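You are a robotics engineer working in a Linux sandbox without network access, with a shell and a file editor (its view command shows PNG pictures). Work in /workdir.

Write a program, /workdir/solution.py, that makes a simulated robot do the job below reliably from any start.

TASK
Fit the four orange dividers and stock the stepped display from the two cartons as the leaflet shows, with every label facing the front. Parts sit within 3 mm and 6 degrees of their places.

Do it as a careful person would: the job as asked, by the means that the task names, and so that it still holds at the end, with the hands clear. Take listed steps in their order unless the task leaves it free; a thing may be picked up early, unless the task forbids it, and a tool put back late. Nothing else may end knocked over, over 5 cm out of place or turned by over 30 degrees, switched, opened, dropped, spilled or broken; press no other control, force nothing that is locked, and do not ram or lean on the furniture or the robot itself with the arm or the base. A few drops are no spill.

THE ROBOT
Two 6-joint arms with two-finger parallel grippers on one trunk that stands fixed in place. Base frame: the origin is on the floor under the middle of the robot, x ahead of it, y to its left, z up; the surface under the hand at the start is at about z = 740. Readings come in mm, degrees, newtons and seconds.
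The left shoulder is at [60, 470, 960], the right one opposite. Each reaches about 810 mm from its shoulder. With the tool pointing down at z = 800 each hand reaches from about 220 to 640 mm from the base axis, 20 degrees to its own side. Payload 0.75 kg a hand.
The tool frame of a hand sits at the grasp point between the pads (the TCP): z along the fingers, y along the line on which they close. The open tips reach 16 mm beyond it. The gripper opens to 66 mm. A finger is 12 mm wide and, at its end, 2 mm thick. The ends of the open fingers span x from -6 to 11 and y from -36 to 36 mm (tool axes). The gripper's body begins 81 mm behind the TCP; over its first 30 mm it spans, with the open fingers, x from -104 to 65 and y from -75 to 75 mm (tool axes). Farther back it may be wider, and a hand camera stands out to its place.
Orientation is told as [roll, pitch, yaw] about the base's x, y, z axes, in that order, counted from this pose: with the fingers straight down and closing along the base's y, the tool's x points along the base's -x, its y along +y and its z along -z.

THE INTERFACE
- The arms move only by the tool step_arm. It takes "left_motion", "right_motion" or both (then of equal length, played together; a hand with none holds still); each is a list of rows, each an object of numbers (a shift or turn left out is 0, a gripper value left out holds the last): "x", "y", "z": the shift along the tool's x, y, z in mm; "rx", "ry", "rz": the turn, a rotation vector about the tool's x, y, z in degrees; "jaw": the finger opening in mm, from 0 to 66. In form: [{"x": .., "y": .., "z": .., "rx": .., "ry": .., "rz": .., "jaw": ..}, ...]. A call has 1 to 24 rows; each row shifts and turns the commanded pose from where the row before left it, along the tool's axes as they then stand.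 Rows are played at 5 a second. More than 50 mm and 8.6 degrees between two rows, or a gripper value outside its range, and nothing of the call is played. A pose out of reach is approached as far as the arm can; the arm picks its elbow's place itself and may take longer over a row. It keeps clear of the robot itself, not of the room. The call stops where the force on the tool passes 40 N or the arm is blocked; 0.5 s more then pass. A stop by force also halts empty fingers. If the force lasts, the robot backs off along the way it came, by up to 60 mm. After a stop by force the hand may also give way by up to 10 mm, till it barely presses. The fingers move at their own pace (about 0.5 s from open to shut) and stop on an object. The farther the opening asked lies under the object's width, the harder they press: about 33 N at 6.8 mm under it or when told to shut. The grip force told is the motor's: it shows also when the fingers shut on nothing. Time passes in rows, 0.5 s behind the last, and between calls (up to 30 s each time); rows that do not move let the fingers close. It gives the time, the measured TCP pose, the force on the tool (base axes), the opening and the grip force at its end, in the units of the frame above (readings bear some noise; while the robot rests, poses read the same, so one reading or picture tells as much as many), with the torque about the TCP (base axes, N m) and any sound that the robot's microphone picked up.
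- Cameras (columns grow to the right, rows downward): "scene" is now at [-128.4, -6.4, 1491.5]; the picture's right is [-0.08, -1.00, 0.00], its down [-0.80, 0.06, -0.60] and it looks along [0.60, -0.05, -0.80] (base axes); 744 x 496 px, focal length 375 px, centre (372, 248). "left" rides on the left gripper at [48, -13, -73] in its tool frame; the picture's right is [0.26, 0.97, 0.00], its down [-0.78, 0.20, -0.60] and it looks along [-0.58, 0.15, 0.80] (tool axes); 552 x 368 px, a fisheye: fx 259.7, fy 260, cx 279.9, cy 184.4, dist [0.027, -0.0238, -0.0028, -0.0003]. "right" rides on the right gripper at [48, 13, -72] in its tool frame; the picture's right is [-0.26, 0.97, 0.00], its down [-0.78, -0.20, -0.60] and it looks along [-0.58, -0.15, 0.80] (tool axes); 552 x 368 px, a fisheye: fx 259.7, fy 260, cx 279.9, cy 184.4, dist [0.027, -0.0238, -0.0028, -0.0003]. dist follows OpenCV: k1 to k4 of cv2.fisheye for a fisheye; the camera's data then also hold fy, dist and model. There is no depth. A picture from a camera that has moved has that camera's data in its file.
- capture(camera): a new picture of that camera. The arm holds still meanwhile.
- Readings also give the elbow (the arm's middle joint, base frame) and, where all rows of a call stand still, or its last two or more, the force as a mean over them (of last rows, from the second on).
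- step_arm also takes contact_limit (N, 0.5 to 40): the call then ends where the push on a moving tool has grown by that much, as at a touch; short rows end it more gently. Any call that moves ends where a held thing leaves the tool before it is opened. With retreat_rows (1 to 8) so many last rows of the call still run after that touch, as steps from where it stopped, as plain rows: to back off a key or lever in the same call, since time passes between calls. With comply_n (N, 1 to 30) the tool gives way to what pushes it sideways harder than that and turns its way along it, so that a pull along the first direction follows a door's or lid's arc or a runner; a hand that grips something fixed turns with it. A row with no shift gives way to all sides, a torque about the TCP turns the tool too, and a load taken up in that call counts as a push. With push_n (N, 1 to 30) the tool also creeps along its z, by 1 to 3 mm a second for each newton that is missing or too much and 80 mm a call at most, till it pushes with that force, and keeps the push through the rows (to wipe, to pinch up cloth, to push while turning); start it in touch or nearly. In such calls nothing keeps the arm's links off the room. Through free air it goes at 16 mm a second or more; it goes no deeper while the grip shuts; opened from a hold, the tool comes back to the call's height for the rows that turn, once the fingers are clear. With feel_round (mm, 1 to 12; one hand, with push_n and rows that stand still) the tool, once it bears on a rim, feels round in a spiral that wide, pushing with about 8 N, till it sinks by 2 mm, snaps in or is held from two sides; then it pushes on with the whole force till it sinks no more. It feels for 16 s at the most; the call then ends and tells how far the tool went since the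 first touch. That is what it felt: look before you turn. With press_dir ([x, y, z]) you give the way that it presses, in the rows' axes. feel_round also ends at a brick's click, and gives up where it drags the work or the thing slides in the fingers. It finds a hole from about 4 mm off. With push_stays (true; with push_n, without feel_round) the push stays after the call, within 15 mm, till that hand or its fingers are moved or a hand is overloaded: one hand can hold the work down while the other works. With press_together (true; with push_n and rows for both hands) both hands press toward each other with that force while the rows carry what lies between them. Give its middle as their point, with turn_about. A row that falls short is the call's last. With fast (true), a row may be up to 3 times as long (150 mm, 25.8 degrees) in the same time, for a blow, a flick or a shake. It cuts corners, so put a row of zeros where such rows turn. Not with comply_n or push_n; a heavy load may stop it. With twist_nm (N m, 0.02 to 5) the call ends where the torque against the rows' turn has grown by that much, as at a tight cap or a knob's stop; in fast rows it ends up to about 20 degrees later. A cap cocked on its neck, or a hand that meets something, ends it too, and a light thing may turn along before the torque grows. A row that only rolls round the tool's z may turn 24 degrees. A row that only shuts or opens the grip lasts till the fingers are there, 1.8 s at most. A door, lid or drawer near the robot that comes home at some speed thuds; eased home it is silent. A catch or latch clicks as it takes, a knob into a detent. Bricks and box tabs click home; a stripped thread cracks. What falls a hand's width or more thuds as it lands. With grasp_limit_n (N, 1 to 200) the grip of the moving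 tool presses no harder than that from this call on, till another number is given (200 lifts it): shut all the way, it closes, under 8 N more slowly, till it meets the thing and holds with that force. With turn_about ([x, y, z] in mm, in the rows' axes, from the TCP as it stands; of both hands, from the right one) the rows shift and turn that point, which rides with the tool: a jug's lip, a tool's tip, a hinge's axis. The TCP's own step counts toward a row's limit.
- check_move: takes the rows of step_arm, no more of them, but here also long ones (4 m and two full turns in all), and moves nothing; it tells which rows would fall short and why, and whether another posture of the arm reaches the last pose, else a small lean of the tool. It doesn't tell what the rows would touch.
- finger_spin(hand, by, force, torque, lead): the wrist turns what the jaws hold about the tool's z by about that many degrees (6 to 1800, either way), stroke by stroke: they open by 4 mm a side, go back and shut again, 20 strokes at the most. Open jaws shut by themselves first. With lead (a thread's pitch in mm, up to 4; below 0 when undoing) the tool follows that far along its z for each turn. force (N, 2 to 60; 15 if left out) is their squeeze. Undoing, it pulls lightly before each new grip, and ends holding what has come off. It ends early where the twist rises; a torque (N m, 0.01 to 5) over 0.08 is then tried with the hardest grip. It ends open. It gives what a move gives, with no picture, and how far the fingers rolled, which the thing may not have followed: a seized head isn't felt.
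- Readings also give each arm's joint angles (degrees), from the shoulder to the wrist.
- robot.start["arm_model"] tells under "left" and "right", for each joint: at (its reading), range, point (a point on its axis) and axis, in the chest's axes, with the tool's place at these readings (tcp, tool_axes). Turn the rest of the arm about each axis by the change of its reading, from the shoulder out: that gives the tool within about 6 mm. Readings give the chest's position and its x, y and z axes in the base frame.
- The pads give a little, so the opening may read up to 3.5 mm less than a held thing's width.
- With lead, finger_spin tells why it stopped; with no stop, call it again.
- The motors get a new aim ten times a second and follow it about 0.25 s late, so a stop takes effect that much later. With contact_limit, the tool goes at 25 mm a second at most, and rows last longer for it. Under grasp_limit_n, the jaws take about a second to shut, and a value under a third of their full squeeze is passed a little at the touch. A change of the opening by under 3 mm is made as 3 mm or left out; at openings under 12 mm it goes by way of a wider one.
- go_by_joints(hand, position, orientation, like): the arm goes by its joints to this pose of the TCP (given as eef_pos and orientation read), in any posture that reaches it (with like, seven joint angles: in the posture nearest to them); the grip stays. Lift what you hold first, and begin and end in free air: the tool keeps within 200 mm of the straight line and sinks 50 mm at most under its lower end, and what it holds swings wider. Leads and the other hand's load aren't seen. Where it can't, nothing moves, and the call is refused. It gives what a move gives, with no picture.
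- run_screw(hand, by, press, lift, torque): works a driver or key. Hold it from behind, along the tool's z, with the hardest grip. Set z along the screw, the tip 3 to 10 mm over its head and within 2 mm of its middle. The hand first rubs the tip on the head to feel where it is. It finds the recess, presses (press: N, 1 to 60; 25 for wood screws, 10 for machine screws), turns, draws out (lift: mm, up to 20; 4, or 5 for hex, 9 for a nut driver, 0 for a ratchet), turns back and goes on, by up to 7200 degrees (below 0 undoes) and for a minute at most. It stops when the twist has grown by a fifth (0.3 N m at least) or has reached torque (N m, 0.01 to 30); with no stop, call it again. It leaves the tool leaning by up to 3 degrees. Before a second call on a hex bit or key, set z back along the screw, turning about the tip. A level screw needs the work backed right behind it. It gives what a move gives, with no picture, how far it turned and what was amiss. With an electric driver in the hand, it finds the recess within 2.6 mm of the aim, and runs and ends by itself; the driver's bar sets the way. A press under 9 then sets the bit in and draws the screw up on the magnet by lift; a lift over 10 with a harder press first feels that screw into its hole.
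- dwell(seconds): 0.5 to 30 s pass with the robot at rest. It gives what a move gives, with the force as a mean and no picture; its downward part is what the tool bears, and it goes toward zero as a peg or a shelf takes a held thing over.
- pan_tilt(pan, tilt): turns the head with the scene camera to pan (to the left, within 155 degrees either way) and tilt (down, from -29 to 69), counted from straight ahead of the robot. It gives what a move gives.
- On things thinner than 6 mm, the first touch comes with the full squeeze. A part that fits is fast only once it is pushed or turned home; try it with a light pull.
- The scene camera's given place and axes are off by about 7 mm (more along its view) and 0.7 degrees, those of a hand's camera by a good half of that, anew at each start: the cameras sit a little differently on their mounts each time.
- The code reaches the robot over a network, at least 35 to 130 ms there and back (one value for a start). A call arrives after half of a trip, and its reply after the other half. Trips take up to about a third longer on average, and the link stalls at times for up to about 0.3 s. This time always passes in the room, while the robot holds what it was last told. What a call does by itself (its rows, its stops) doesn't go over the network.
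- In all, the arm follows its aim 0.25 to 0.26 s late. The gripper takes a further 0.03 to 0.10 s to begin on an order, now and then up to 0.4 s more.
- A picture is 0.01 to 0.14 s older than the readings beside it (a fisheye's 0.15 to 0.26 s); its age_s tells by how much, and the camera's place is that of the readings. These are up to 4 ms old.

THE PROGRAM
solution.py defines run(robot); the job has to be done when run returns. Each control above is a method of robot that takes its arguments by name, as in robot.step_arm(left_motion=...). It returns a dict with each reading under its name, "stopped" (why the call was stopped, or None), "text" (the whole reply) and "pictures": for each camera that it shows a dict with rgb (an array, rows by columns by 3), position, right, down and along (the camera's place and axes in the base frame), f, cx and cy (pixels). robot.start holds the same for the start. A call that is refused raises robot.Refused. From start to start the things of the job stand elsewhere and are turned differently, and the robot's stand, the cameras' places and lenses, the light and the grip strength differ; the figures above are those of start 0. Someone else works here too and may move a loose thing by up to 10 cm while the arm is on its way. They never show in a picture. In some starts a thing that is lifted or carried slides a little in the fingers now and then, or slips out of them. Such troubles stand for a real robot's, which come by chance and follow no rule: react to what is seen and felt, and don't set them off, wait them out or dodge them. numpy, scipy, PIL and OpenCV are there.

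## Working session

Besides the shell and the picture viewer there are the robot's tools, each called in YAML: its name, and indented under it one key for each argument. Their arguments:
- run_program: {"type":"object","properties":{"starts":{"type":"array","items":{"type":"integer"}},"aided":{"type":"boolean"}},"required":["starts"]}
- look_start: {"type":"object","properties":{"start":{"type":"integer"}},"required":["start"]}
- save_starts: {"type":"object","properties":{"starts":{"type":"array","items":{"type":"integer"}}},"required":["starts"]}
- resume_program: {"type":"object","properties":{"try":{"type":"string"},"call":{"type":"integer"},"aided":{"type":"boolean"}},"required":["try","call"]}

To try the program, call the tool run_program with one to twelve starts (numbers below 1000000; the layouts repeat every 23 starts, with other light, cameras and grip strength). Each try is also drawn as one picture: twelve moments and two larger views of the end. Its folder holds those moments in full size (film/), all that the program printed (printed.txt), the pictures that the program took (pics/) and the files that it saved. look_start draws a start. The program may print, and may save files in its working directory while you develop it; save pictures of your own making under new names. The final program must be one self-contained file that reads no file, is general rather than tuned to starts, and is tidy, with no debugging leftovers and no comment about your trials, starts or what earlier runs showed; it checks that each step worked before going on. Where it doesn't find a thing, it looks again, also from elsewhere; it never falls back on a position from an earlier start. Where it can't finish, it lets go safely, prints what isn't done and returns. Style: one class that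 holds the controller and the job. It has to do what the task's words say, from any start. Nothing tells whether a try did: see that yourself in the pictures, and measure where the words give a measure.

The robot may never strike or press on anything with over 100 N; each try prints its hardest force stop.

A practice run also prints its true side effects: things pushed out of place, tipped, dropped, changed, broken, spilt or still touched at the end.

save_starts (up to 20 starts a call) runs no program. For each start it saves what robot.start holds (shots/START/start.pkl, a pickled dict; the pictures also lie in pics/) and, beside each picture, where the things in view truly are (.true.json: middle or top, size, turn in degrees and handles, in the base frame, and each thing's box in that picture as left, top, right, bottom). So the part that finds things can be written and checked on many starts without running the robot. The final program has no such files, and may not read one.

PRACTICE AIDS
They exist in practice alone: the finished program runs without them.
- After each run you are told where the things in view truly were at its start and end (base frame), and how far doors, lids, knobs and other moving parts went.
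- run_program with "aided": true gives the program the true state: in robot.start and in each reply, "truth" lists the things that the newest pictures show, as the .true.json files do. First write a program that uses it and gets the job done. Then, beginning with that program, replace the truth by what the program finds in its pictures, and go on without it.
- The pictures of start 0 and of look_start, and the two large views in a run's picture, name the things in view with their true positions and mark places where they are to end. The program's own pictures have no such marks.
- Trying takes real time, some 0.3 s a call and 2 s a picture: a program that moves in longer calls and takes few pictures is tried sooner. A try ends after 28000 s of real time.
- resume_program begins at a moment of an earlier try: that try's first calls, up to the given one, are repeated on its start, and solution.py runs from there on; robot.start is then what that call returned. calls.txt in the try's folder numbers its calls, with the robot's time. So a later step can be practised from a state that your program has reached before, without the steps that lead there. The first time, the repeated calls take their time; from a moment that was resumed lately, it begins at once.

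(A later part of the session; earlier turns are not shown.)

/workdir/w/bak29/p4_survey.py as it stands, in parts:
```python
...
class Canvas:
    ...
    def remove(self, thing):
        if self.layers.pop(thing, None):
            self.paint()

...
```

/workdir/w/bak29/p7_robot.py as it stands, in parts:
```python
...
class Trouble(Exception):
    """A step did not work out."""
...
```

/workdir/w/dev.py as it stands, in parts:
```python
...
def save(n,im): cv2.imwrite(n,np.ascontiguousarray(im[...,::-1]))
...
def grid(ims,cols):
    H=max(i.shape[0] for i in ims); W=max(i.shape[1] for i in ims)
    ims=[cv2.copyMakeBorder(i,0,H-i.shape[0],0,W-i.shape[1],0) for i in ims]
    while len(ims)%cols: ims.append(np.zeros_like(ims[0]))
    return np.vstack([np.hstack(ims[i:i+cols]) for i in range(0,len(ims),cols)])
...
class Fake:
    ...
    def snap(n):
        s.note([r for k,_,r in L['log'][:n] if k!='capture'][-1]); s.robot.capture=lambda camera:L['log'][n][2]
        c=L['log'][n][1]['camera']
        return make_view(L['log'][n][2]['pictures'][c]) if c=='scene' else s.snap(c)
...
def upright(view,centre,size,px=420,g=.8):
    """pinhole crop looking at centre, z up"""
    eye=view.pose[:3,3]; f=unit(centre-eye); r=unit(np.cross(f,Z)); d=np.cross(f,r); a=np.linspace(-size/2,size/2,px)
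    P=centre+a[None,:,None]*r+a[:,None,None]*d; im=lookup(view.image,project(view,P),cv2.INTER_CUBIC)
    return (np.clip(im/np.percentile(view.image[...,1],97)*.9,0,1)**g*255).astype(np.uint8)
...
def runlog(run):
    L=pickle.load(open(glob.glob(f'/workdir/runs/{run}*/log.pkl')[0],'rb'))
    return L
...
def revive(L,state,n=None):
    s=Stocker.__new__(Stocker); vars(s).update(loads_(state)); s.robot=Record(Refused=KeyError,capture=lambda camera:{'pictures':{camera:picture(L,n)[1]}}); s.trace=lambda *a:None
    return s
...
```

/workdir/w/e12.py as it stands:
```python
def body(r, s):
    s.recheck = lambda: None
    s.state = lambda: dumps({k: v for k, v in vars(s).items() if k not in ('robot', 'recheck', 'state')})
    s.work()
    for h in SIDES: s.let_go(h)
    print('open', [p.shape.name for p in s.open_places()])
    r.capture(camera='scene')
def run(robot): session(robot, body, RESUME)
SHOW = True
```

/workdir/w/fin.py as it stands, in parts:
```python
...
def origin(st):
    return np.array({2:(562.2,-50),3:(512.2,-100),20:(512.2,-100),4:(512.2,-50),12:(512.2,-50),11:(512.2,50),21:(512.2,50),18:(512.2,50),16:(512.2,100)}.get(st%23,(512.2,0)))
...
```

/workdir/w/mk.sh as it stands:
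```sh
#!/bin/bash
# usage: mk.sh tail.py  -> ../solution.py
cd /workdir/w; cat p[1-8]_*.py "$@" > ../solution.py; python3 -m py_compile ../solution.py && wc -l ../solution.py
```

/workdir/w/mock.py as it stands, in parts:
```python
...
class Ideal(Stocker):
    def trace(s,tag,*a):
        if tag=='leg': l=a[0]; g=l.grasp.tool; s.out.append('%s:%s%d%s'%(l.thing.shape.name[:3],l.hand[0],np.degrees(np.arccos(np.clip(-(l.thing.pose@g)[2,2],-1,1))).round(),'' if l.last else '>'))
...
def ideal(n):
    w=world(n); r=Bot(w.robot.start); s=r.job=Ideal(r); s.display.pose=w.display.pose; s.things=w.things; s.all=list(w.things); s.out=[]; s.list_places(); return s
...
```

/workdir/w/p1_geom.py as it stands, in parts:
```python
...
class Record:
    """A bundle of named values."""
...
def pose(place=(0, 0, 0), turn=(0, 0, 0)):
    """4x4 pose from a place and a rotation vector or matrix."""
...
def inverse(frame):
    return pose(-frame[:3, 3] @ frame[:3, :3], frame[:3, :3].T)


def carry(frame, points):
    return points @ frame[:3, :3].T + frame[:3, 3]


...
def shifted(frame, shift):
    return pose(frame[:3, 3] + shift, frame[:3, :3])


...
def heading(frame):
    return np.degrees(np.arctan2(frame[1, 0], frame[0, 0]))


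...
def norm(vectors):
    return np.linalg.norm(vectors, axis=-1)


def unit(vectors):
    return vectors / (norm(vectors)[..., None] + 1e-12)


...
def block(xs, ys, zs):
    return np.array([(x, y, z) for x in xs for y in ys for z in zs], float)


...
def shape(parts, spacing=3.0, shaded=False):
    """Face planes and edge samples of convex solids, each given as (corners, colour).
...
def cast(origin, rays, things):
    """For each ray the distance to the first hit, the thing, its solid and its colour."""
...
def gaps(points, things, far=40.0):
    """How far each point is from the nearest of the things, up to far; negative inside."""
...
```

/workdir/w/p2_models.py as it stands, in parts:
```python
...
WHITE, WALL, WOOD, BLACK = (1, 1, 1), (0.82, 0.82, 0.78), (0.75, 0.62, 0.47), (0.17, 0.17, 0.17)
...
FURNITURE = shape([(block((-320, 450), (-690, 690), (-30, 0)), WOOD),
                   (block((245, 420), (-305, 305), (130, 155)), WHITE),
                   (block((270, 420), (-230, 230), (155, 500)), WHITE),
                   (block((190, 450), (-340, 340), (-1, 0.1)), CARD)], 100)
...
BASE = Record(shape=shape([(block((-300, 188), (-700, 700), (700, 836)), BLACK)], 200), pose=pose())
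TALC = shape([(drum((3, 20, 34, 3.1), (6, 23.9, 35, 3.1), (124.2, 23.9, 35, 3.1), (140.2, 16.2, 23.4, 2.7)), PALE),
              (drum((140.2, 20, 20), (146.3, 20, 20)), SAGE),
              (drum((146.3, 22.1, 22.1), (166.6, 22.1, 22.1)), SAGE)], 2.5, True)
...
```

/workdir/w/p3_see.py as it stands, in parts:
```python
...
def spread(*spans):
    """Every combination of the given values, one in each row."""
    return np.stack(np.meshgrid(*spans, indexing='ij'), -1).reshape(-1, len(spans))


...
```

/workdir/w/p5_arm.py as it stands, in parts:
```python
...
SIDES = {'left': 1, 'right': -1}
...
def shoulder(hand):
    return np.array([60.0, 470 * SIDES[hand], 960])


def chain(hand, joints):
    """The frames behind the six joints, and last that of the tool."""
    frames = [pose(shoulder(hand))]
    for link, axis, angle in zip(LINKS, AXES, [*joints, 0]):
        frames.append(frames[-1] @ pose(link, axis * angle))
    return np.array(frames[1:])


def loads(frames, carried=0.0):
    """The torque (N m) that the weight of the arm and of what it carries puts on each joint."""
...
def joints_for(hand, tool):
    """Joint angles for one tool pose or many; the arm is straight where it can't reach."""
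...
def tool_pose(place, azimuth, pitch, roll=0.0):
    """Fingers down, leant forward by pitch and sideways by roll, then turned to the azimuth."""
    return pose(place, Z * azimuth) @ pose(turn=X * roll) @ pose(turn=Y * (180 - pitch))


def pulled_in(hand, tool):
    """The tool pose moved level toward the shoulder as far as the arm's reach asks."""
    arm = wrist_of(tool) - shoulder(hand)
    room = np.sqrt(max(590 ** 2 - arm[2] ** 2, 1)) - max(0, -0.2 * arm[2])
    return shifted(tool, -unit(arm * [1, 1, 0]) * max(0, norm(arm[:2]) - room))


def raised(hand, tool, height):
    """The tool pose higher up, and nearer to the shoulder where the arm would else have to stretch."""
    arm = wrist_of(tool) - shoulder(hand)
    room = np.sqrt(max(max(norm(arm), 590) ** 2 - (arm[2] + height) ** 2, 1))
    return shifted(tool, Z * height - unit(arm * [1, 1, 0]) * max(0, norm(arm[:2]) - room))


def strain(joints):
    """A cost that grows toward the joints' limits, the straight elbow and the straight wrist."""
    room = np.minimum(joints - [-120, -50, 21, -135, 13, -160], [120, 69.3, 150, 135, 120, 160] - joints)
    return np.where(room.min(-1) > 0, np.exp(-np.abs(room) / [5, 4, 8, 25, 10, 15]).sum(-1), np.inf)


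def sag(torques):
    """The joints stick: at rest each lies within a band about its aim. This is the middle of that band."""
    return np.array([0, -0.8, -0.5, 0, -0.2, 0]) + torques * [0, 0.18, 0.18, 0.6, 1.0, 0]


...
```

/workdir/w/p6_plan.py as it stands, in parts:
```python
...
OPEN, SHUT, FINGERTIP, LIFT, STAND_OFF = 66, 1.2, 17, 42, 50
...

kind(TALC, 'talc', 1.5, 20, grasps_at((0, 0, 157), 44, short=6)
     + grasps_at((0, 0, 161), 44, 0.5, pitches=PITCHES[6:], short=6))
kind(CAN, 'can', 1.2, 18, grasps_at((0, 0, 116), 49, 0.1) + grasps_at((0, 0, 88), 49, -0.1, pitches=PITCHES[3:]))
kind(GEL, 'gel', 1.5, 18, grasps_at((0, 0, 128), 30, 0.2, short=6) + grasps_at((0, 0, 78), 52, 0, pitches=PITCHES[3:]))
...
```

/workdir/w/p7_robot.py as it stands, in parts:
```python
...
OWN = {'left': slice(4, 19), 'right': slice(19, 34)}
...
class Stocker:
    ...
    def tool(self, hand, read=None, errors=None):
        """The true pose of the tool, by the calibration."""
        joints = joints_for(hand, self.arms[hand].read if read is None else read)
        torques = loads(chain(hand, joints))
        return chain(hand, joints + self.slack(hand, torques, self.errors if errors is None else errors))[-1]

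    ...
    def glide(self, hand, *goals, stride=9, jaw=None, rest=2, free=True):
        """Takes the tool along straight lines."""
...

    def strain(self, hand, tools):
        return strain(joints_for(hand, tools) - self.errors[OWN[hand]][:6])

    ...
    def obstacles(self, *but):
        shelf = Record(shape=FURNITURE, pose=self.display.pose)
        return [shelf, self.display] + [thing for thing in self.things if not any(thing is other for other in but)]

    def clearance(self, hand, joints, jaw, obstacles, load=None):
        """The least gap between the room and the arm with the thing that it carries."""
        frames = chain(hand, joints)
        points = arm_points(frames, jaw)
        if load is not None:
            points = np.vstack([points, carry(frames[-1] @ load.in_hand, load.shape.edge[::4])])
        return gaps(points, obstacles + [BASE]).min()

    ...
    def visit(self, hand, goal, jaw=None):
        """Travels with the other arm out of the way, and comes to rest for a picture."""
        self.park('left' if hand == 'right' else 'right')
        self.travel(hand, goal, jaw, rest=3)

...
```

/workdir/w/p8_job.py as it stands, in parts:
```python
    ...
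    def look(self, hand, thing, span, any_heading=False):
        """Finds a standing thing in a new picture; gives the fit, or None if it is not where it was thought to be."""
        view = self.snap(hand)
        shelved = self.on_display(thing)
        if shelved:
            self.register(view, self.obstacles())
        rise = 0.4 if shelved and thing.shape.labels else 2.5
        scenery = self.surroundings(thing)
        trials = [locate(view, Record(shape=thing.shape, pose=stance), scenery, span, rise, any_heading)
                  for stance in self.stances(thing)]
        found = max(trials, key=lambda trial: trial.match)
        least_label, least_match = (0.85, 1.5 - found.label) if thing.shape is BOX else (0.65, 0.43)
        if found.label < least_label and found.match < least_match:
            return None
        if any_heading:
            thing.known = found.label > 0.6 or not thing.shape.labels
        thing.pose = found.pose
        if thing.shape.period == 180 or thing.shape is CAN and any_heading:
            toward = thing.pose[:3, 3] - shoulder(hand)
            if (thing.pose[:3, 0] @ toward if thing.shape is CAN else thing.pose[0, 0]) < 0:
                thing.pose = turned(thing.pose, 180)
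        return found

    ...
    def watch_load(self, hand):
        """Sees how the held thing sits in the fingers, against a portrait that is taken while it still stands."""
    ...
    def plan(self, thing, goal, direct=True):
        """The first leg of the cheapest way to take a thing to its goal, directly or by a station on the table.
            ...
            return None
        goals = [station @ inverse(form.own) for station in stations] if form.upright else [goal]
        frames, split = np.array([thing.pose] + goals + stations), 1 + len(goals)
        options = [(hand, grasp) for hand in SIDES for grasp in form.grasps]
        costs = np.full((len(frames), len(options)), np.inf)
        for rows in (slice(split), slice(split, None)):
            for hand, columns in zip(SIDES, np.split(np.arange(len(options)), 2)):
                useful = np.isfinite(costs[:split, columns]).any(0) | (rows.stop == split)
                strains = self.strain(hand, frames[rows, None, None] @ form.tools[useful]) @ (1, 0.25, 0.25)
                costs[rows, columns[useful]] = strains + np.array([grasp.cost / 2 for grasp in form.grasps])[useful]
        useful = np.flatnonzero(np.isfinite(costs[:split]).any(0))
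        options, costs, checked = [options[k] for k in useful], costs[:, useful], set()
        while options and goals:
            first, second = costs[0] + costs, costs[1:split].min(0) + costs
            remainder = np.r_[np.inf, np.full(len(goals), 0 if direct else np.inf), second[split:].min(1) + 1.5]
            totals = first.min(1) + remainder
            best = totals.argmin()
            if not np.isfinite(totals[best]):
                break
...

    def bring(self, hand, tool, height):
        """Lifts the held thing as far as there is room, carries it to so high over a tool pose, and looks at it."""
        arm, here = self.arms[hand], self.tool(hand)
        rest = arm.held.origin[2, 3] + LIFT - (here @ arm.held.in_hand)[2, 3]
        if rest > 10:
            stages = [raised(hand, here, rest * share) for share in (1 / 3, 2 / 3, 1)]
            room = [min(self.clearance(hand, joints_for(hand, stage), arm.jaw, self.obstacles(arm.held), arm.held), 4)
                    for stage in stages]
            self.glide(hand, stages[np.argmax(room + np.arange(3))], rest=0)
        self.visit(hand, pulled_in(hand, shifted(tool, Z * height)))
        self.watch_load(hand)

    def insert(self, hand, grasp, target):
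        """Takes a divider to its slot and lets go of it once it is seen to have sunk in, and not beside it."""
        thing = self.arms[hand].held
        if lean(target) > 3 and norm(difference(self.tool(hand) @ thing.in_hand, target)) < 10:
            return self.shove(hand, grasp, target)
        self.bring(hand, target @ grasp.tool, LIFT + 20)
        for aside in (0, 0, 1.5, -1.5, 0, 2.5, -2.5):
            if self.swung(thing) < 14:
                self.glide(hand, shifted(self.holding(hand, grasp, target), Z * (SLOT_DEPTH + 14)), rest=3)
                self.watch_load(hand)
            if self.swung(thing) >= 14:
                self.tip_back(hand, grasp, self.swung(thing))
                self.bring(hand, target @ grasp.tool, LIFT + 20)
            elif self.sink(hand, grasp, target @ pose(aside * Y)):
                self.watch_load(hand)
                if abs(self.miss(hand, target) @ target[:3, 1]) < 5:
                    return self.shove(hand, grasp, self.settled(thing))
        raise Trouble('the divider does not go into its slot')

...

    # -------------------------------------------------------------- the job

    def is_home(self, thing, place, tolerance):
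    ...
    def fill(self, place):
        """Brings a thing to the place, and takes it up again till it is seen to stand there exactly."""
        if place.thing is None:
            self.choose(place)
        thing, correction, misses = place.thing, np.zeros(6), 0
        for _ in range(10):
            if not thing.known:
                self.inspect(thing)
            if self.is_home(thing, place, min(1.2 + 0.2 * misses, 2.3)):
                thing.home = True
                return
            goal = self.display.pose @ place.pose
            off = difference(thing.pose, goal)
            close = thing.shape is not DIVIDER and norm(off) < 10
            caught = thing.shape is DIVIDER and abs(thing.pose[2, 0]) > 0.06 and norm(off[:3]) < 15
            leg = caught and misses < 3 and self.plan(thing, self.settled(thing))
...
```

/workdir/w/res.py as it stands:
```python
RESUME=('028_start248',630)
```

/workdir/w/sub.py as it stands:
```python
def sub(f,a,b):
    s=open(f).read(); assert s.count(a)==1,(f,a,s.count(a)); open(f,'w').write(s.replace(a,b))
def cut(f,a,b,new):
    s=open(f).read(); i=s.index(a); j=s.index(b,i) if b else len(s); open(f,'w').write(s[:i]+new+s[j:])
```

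```bash
cd /workdir/w; export OMP_NUM_THREADS=1 OPENBLAS_NUM_THREADS=1; cat > ed.py <<'E'
from sub import *
f='p5_arm.py'
cut(f,'def strain(joints):','def sag(','''def shoulder_load(joints, carried):
    """What loads gives for the shoulder, nearly, for many postures at once."""
    _, upper, elbow, roll, wrist, _ = np.moveaxis(np.radians(joints), -1, 0)
    fore = upper + elbow
    hand = np.sin(fore) * np.cos(wrist) + np.cos(fore) * np.sin(wrist) * np.cos(roll)
    return ((6.31 + 0.3 * carried) * np.sin(upper) + (1.07 + 0.06 * carried) * np.cos(upper)
            + (3.09 + 0.3 * carried) * np.sin(fore) + (0.65 + 0.2 * carried) * hand)


def strain(joints, carried=0.0):
    """A cost that grows toward the joints' limits, the straight elbow and wrist, and all that the shoulder can lift."""
    room = np.minimum(joints - [-120, -50, 21, -135, 13, -160], [120, 69.3, 150, 135, 120, 160] - joints)
    effort = 4 * np.maximum(shoulder_load(joints, carried) - 10.3, 0) ** 2
    return np.where(room.min(-1) > 0, np.exp(-np.abs(room) / [5, 4, 8, 25, 10, 15]).sum(-1) + effort, np.inf)


''')
sub('p6_plan.py',"'talc', 1.5","'talc', 2.2"); sub('p6_plan.py',"'can', 1.2","'can', 1.3")
f='p7_robot.py'
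sub(f,'''    def strain(self, hand, tools):
        return strain(joints_for(hand, tools) - self.errors[OWN[hand]][:6])''','''    def strain(self, hand, tools, carried=0.0):
        return strain(joints_for(hand, tools) - self.errors[OWN[hand]][:6], carried)''')
f='p8_job.py'
sub(f,'''                strains = self.strain(hand, frames[rows, None, None] @ form.tools[useful]) @ (1, 0.25, 0.25)
                costs[rows, columns[useful]] = strains + np.array([grasp.cost / 2 for grasp in form.grasps])[useful]
''','''                strains = self.strain(hand, frames[rows, None, None] @ form.tools[useful], form.weight)
                own_costs = np.array([grasp.cost / 2 for grasp in form.grasps])[useful]
                costs[rows, columns[useful]] = strains @ (1, 0.25, 0.25) + own_costs
''')
sub(f,'''        if found.label < least_label and found.match < least_match:
''','''        unmoved = thing.known and norm(found.pose[:2, 3] - thing.pose[:2, 3]) < 2
        if found.label < least_label and found.match < least_match - 0.1 * unmoved:
''')
cut(f,'    def bring(','    def insert(','''    def lift(self, hand):
        """Lifts the held thing as far as there is room; where the shoulder is too weak for it, draws it nearer."""
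        arm, here = self.arms[hand], self.tool(hand)
        rest = arm.held.origin[2, 3] + LIFT - (here @ arm.held.in_hand)[2, 3]
        if rest < 10:
            return
        stages = [raised(hand, here, rest * share) for share in (1 / 3, 2 / 3, 1)]
        room = [min(self.clearance(hand, joints_for(hand, stage), arm.jaw, self.obstacles(arm.held), arm.held), 4)
                for stage in stages]
        lifted, inward = stages[np.argmax(room + np.arange(3))], unit(shoulder(hand) - here[:3, 3]) * [1, 1, 0]
        for nearer in (0, 15, 30, 45):
            self.glide(hand, shifted(lifted, nearer * inward), rest=0)
            self.trace('lift', nearer, round(lifted[2, 3] - self.tool(hand)[2, 3]))  # DEV
            if lifted[2, 3] - self.tool(hand)[2, 3] < 22:
                return
        raise Trouble(f'the {arm.held.shape.name} does not come up')

    def bring(self, hand, tool, height):
        """Lifts the held thing, carries it to so high over a pose of the tool, and looks at it."""
        self.lift(hand)
        self.visit(hand, pulled_in(hand, shifted(tool, Z * height)))
        self.watch_load(hand)

''')
sub(f,'''    # -------------------------------------------------------------- the job
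''','''    def roll_out(self, thing):
        """Rolls a fallen bottle away from the robot's base with the shut fingers, since they cannot get round it there."""
        middle, radius, strokes = carry(thing.pose, thing.shape.middle), thing.shape.high[2] / 2, []
        behind = max(-0.6 * radius, BASE.shape.high[0] + 9 - middle[0])
        tips = middle + np.array([(behind, 0, radius + 35), (behind, 0, 0.6 * radius), (70, 0, 0.4 * radius)])
        for hand in SIDES:
            for azimuth, slant in spread(range(-180, 180, 30), (5, 15, 25)):
                tools = np.array([pose(tip, Y * slant) @ tool_pose((0, 0, FINGERTIP), azimuth, 0) for tip in tips])
                gap = min(self.clearance(hand, joints, 0, self.obstacles(thing)) for joints in joints_for(hand, tools))
                strokes.append(Record(hand=hand, tools=tools, cost=self.strain(hand, tools).max() - min(gap, 5)))
        stroke = min(strokes, key=lambda stroke: stroke.cost)
        if stroke.cost < 0:
            self.visit(stroke.hand, stroke.tools[0], 0)
            self.things.remove(thing)
            self.glide(stroke.hand, *stroke.tools[1:], shifted(stroke.tools[2], 60 * Z), stride=4, free=False)

    # -------------------------------------------------------------- the job
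''')
sub(f,'''        for _ in range(10):
            if not thing.known:
''','''        if thing.shape.upright and gaps(carry(thing.pose, thing.shape.middle[None]), [BASE], 100)[0] < 45:
            self.roll_out(thing)
            raise Trouble(f'the {thing.shape.name} lay against the base')
        for _ in range(10):
            if not thing.known:
''')
E
python3 ed.py; cat > t.py <<'E'
from mock import *
rng=np.random.default_rng(0)
for _ in range(4):
    q=rng.uniform([-50,20,20,-90,20,-90],[50,70,90,90,90,90]); print(loads(chain('left',q),2.2)[1].round(2),shoulder_load(q,2.2).round(2))
L=runlog('030_start469'); s=revive(L,L['states'][max(k for k in L['states'] if k<=392)])
t=[t for t in s.things if t.shape.upright][0]
s.visit=lambda h,T,j:print('visit',h,T.round(2),joints_for(h,T)); s.glide=lambda h,*T,**k:print([(x[:3,3].round(),joints_for(h,x).round()) for x in T])
t0=time.time(); s.roll_out(t); print(time.time()-t0); s.things.append(t)
for t in [t for t in s.things if t.shape is TALC]:
  for p in [p for p in s.places if p.shape is TALC]:
    l=s.plan(t,s.display.pose@p.pose); T=t.pose@l.grasp.tool; q=joints_for(l.hand,T)
    print(t.pose[:3,3].round(),p.pose[1,3],l.hand,l.last,round(l.cost,1),'pitch',np.degrees(np.arccos(-T[2,2])).round(),'az',heading(T@pose(turn=Y*180)).round(),q.round(),shoulder_load(q,2.2).round(2))
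print(sorted(L['states'])[10:24])
E
python3 t.py
```

```text
8.18 8.21
10.05 10.02
7.68 7.59
9.43 9.39
visit right [[ -0.84  -0.48  -0.26 211.51]
 [ -0.5    0.87   0.   -58.68]
 [  0.22   0.13  -0.97 839.72]
 [  0.     0.     0.     1.  ]] [63.71 30.2  91.22 14.71 66.07 26.83]
[(array([212., -59., 795.]), array([64., 35., 93., 16., 60., 25.])), (array([296., -59., 790.]), array([55., 42., 79., 13., 68., 19.])), (array([296., -59., 850.]), array([55., 37., 77., 13., 75., 21.]))]
0.17908143997192383
[784. 439. 741.] 79.3 left True 2.2 pitch 53.0 az -17.0 [  2.  53.  51. -31.  28.  40.] 10.76
[784. 439. 741.] 167.6 left True 2.2 pitch 53.0 az -17.0 [  2.  53.  51. -31.  28.  40.] 10.76
[782. 342. 744.] 79.3 left True 10.5 pitch 66.0 az -38.0 [ -1.  57.  48. -71.  35.  83.] 10.93
[782. 342. 744.] 167.6 left True 8.4 pitch 60.0 az -38.0 [ -2.  59.  42. -55.  38.  68.] 11.02
[142, 156, 159, 166, 181, 189, 197, 208, 222, 224, 231, 245, 252, 262]
```

```bash
cd /workdir/w; export OMP_NUM_THREADS=1; cat > t.py <<'E'
from dev import *
ims=[]
for run,ns in (('030_start469',None),('030_start463',None)):
  L=runlog(run); c=[]
  for lk in L['looks']:
    s=revive(L,lk['state'],lk['n'])
    if lk['hand']!='left': continue
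    T=s.tool('left')@s.arms['left'].mount; P=carry(s.display.pose,np.array([248,300,145.])); loc=carry(inverse(T),P)
    if loc[2]>.75*norm(loc) and norm(loc)<400: c.append((norm(loc),lk['n'],s,P))
  c.sort(key=lambda a:a[0]); k=0; used=[]
  for d,n,s,P in c:
    v=s.snap('left'); e=v.pose[:3,3]
    if cast(e,unit(P-e)[None],s.things+v.blockers)[0][0]<d or any(norm(e-u)<25 for u in used): continue
    used.append(e); k+=1
    if k>3: break
    f=unit(P-e); r=unit(np.cross(f,Z)); dd=np.cross(f,r); size=120; px=400
    im=np.ascontiguousarray(upright(v,P,size,px,1.5))
    B=carry(s.display.pose,shape([(block((250,400),(100,300),(132,150)),BLACK)],1).edge); w=B-e; w=w/(w@f)[:,None]*norm(P-e)
    for u in np.c_[w@r,w@dd]/size*px+px/2: cv2.circle(im,tuple(u.round().astype(int).tolist()),0,(255,0,0),-1)
    cv2.putText(im,'%d %s'%(n,e.round()),(2,14),0,.45,(0,0,255)); ims.append(im)
save('a.png',grid(ims,3))
E
python3 t.py
```

```text
(no output)
```

View /workdir/w/a.png

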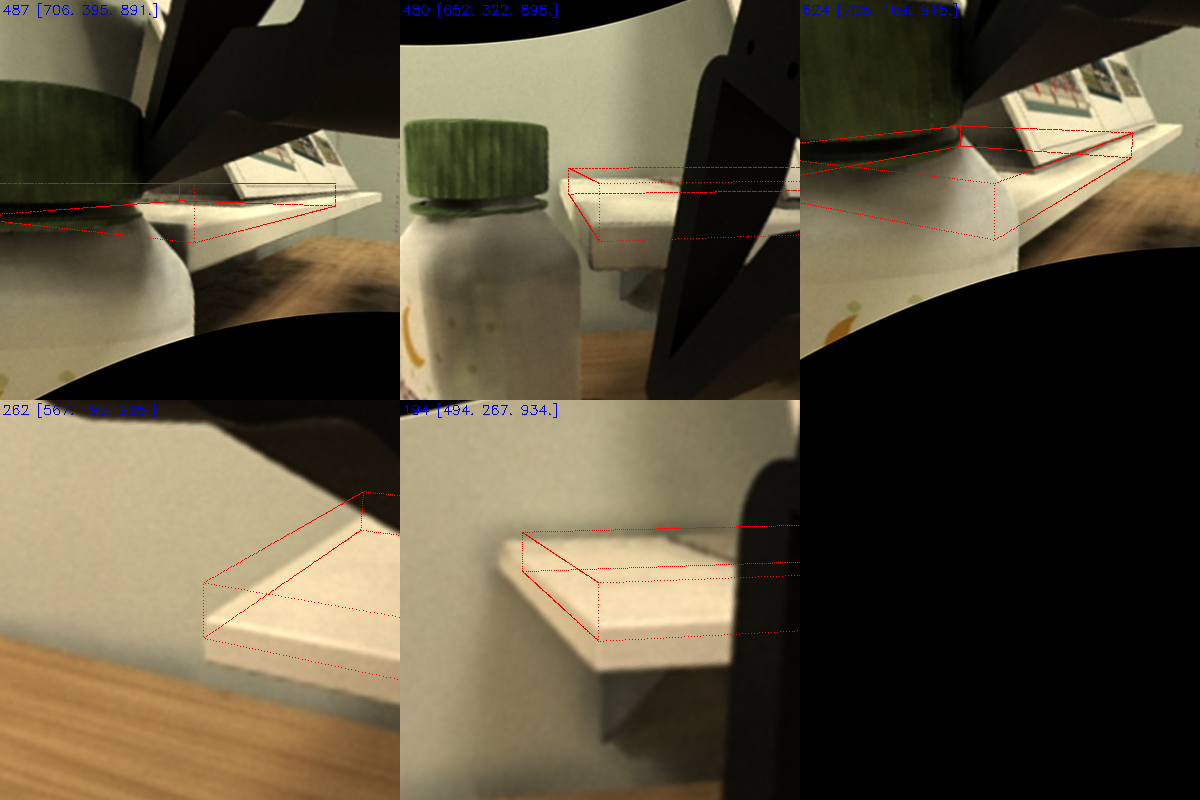

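```bash
cd /workdir/w; export OMP_NUM_THREADS=1; cat > t.py <<'E'
from dev import *
import glob
ims=[]
for r in sorted(glob.glob('../runs/030*')+glob.glob('../runs/028*')):
  L=runlog(r[8:]); c=[]
  for lk in L['looks']:
    s=revive(L,lk['state'],lk['n']); h=lk['hand']
    if h!='left': continue
    T=s.tool(h)@s.arms[h].mount; P=carry(s.display.pose,np.array([250,300,130.])); loc=carry(inverse(T),P)
    if loc[2]>.72*norm(loc) and norm(loc)<420: c.append((norm(loc),lk['n'],s,P))
  c.sort(key=lambda a:a[0])
  for d,n,s,P in c:
    v=s.snap('left'); e=v.pose[:3,3]
    if (cast(e,unit(P+np.array([[0,0,0],[0,-15,0],[0,0,15],[0,15,0]])-e),s.things+v.blockers)[0]<d).any(): continue
    f=unit(P-e); rr=unit(np.cross(f,Z)); dd=np.cross(f,rr); size=80; px=200
    im=np.ascontiguousarray(upright(v,P,size,px,1.5))
    B=carry(s.display.pose,shape([(block((250,400),(100,300),(122,137)),BLACK)],1).edge); w=B-e; w=w/(w@f)[:,None]*norm(P-e)
    for u in np.c_[w@rr,w@dd]/size*px+px/2: cv2.circle(im,tuple(u.round().astype(int).tolist()),0,(255,0,0),-1)
    cv2.putText(im,'%d'%(int(r[-3:])%23),(2,14),0,.5,(0,0,255)); ims.append(im); break
save('a.png',grid(ims,6))
E
python3 t.py
```

```text
(no output)
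```

View /workdir/w/a.png

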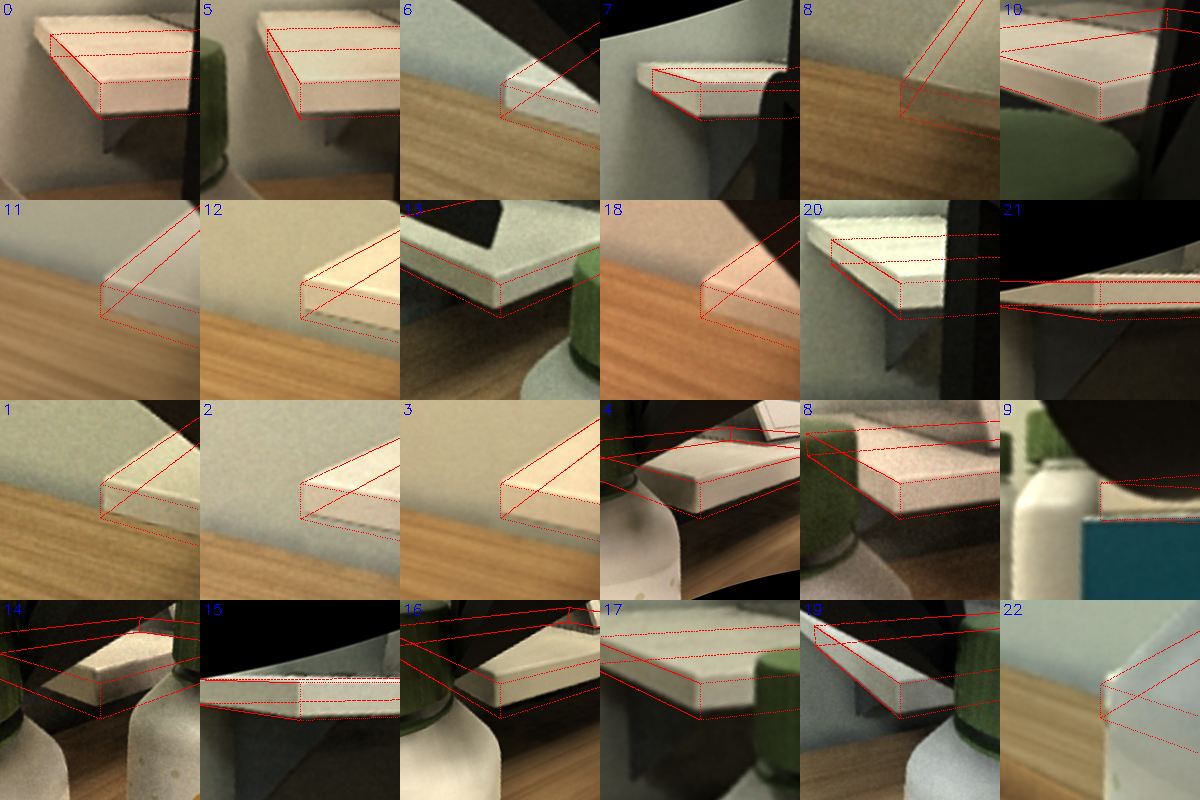

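```bash
cd /workdir/w; export OMP_NUM_THREADS=1 OPENBLAS_NUM_THREADS=1; python3 - <<'E'
from sub import *
sub('p2_models.py',"block((245, 420), (-305, 305), (130, 155))","block((248, 450), (-302, 302), (121, 140))")
sub('p2_models.py',"(-230, 230), (155, 500))","(-230, 230), (140, 500))")
E
cat > t.py <<'E'
from mock import *
def rep(s,tag):
  for t in [t for t in s.things if t.shape is TALC]:
    out=[]
    for p in [p for p in s.places if p.shape is TALC]:
      l=s.plan(t,s.display.pose@p.pose)
      if not l: out.append('none'); continue
      T=t.pose@l.grasp.tool; q=joints_for(l.hand,T); q2=joints_for(l.hand,l.target@l.grasp.tool)
      out.append('%s%s c%.1f p%.0f az%.0f t%.2f/%.2f'%(l.hand[0],'' if l.last else '>',l.cost,np.degrees(np.arccos(-T[2,2])),heading(T@pose(turn=Y*180)),shoulder_load(q,2.2),shoulder_load(q2,2.2)))
    print(tag,t.pose[:2,3].round(),*out,sep=' | ')
L=runlog('030_start469'); s=revive(L,L['states'][max(k for k in L['states'] if k<=392)]); rep(s,'469')
for n in (2,4,9,14,15,22): rep(ideal(n),n)
E
python3 t.py
```

```text
469 | [784. 439.] | l c2.2 p53 az-17 t10.76/10.34 | l c2.2 p53 az-17 t10.76/9.52
469 | [782. 342.] | l> c5.4 p60 az-28 t10.82/7.70 | l c2.7 p66 az-28 t10.74/10.09
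2 | [592. 411.] | l c8.4 p72 az37 t7.76/11.37 | l c1.9 p53 az37 t7.69/10.72
2 | [627. 322.] | l> c9.6 p24 az22 t9.16/9.58 | l> c3.4 p24 az32 t9.33/9.24
4 | [753. 388.] | l c2.5 p66 az28 t10.45/10.65 | l c0.8 p45 az-2 t10.36/10.17
4 | [775. 296.] | l> c6.8 p60 az3 t10.85/8.93 | l> c5.1 p60 az3 t10.85/8.93
9 | [784. 430.] | l c2.2 p53 az-17 t10.75/10.31 | l c2.2 p53 az-17 t10.75/9.49
9 | [780. 335.] | l> c5.0 p66 az8 t10.73/10.31 | l c3.2 p66 az-32 t10.78/10.07
14 | [743. 372.] | l c0.9 p45 az-22 t10.26/10.48 | l c0.7 p45 az-32 t10.41/9.71
14 | [716. 281.] | l> c2.9 p35 az-27 t10.47/10.31 | l c1.0 p45 az-47 t10.40/10.38
15 | [761. 427.] | l c1.1 p45 az-4 t10.44/10.47 | l c1.0 p45 az-14 t10.49/9.56
15 | [747. 333.] | l> c3.3 p45 az-9 t10.41/6.49 | l c1.7 p53 az-39 t10.49/10.21
22 | [767. 436.] | l c1.3 p45 az-0 t10.56/10.47 | l c1.2 p45 az-10 t10.58/9.56
22 | [758. 342.] | l> c3.5 p45 az-5 t10.61/10.24 | l c2.0 p60 az-35 t10.48/10.12
```

```bash
cd /workdir/w; echo "RESUME=('030_start469',262)" > res.py; sed -i 's/^SHOW = True/SHOW = False/' e12.py; ./mk.sh rec.py e12.py res.py
```

```text
2172 ../solution.py
```

resume_program:
  try: "030_start469"
  call: 262

```text
start 469: the program ran to its end; ended at 3348 s after 1091 calls; force stops 0; side effects: none; picture: runs/031_start469/film.png
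truly, at the start (base frame, mm): shelf divider middle [450.0, 46.0, 772.0], turned -96.0 degrees; shelf divider middle [445.0, -4.0, 772.0], turned -96.0 degrees; shelf divider middle [439.0, -54.0, 772.0], turned -96.0 degrees; shelf divider middle [434.0, -104.0, 772.0], turned -96.0 degrees; baby talc bottle middle [784.0, 429.0, 828.0], turned -57.0 degrees; baby talc bottle middle [780.0, 335.0, 828.0], turned -142.0 degrees; body spray can middle [617.0, -372.0, 808.0], turned -46.0 degrees; body spray can middle [593.0, -459.0, 808.0], turned -151.0 degrees; blue gel bottle middle [511.0, -436.0, 812.0], turned -36.0 degrees; mint toothpaste box middle [692.0, 388.0, 761.0], turned -88.0 degrees; mint toothpaste box middle [617.0, 390.0, 761.0], turned -97.0 degrees; cotton swab tub middle [535.0, -349.0, 787.0], turned -171.0 degrees; cotton swab tub middle [429.0, -413.0, 787.0], turned -66.0 degrees; school glue bottle middle [454.0, -326.0, 798.0], turned -161.0 degrees; divider rest middle [442.0, -29.0, 752.0], turned -96.0 degrees
truly, at the end (base frame, mm): shelf divider middle [561.0, 32.0, 776.0], turned -90.0 degrees; shelf divider middle [649.0, -127.0, 810.0], turned -90.0 degrees; shelf divider middle [649.0, 32.0, 810.0], turned -90.0 degrees; shelf divider middle [561.0, -127.0, 776.0], turned -90.0 degrees; baby talc bottle middle [650.0, 79.0, 870.0], turned -90.0 degrees; baby talc bottle middle [650.0, 167.0, 870.0], turned -90.0 degrees; body spray can middle [649.0, -9.0, 850.0], turned -89.0 degrees; body spray can middle [650.0, -85.0, 850.0], turned -73.0 degrees; blue gel bottle middle [649.0, -173.0, 854.0], turned -91.0 degrees; mint toothpaste box middle [560.0, 124.0, 769.0], turned -90.0 degrees; mint toothpaste box middle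 [562.0, 123.0, 802.0], turned -90.0 degrees; cotton swab tub middle [561.0, -10.0, 795.0], turned -89.0 degrees; cotton swab tub middle [561.0, -85.0, 795.0], turned -90.0 degrees; school glue bottle middle [562.0, -172.0, 806.0], turned -90.0 degrees; shallow carton middle [523.0, -392.0, 757.0], turned -106.0 degrees
Looking again: the can lay against the base.
Looking again: the can is not where it was.
Looking again: the can is not where it was.
time: 1944.7
left_eef_pos: [780.6, 426.2, 963.4]
left_orientation: [2.7, -54.7, -18.4]
left_wrist_force: [4.1, -0.7, 1.3]
left_wrist_torque: [0.07, 0.12, -0.06]
left_grip_width: 0.0
left_finger_force: 14.2
left_joint angles: [0.1, 48.9, 0.0, 47.4, 23.4, 32.1, -30.9]
left_elbow: [325.1, 469.0, 1111.9]
right_eef_pos: [314.8, -595.6, 1058.1]
right_orientation: [-2.1, 2.6, -0.6]
right_wrist_force: [2.
Looking again: the left arm stopped: stopped in row 1 (left hand): the held thing left the tool; the commanded pose is now the measured one.
time: 2114.4
left_eef_pos: [320.3, 589.5, 1052.7]
left_orientation: [1.5, 0.4, -0.6]
left_wrist_force: [1.8, 0.6, 1.8]
left_wrist_torque: [-0.08, 0.15, 0.02]
left_grip_width: 66.1
left_finger_force: 0.0
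left_joint angles: [-23.6, -13.9, 0.0, 106.4, -1.5, 87.2, -24.1]
left_elbow: [46.9, 464.1, 1266.0]
right_eef_pos: [643.8, -163.1, 883.7]
right_orientation: [-2.0, -43.3, 22.7]
right_wrist_force: [3
Looking again: the right arm stopped: stopped in row 6 (right hand): the held thing left the tool; the commanded pose is now the measured one.
time: 2518.3
left_eef_pos: [776.6, 332.4, 954.3]
left_orientation: [3.7, -67.1, -36.9]
left_wrist_force: [2.3, -0.6, 0.4]
left_wrist_torque: [0.06, -0.03, 0.07]
left_grip_width: 0.0
left_finger_force: 15.3
left_joint angles: [3.8, 51.4, 0.0, 52.0, 66.8, 29.2, -77.6]
left_elbow: [331.0, 452.1, 1101.1]
right_eef_pos: [308.0, -590.1, 1048.5]
right_orientation: [-1.9, 2.8, -0.7]
right_wrist_force: [1.
Looking again: the left arm stopped: stopped in row 6 (left hand): the held thing left the tool; the commanded pose is now the measured one.
time: 2854.1
left_eef_pos: [617.2, 387.8, 814.3]
left_orientation: [0.9, -10.3, -97.0]
left_wrist_force: [0.7, -0.9, 1.1]
left_wrist_torque: [-0.03, 0.07, -0.01]
left_grip_width: 16.1
left_finger_force: 0.1
left_joint angles: [4.8, 52.0, 0.0, 54.8, 10.8, 73.0, -95.4]
left_elbow: [331.9, 446.9, 1098.1]
right_eef_pos: [308.4, -592.2, 1051.2]
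right_orientation: [-2.5, 1.9, -1.0]
right_wrist_force: [0
Looking again: the left arm stopped: stopped in row 6 (left hand): the held thing left the tool; the commanded pose is now the measured one.
open []
calls 1353 time 2906
 legs 33
```

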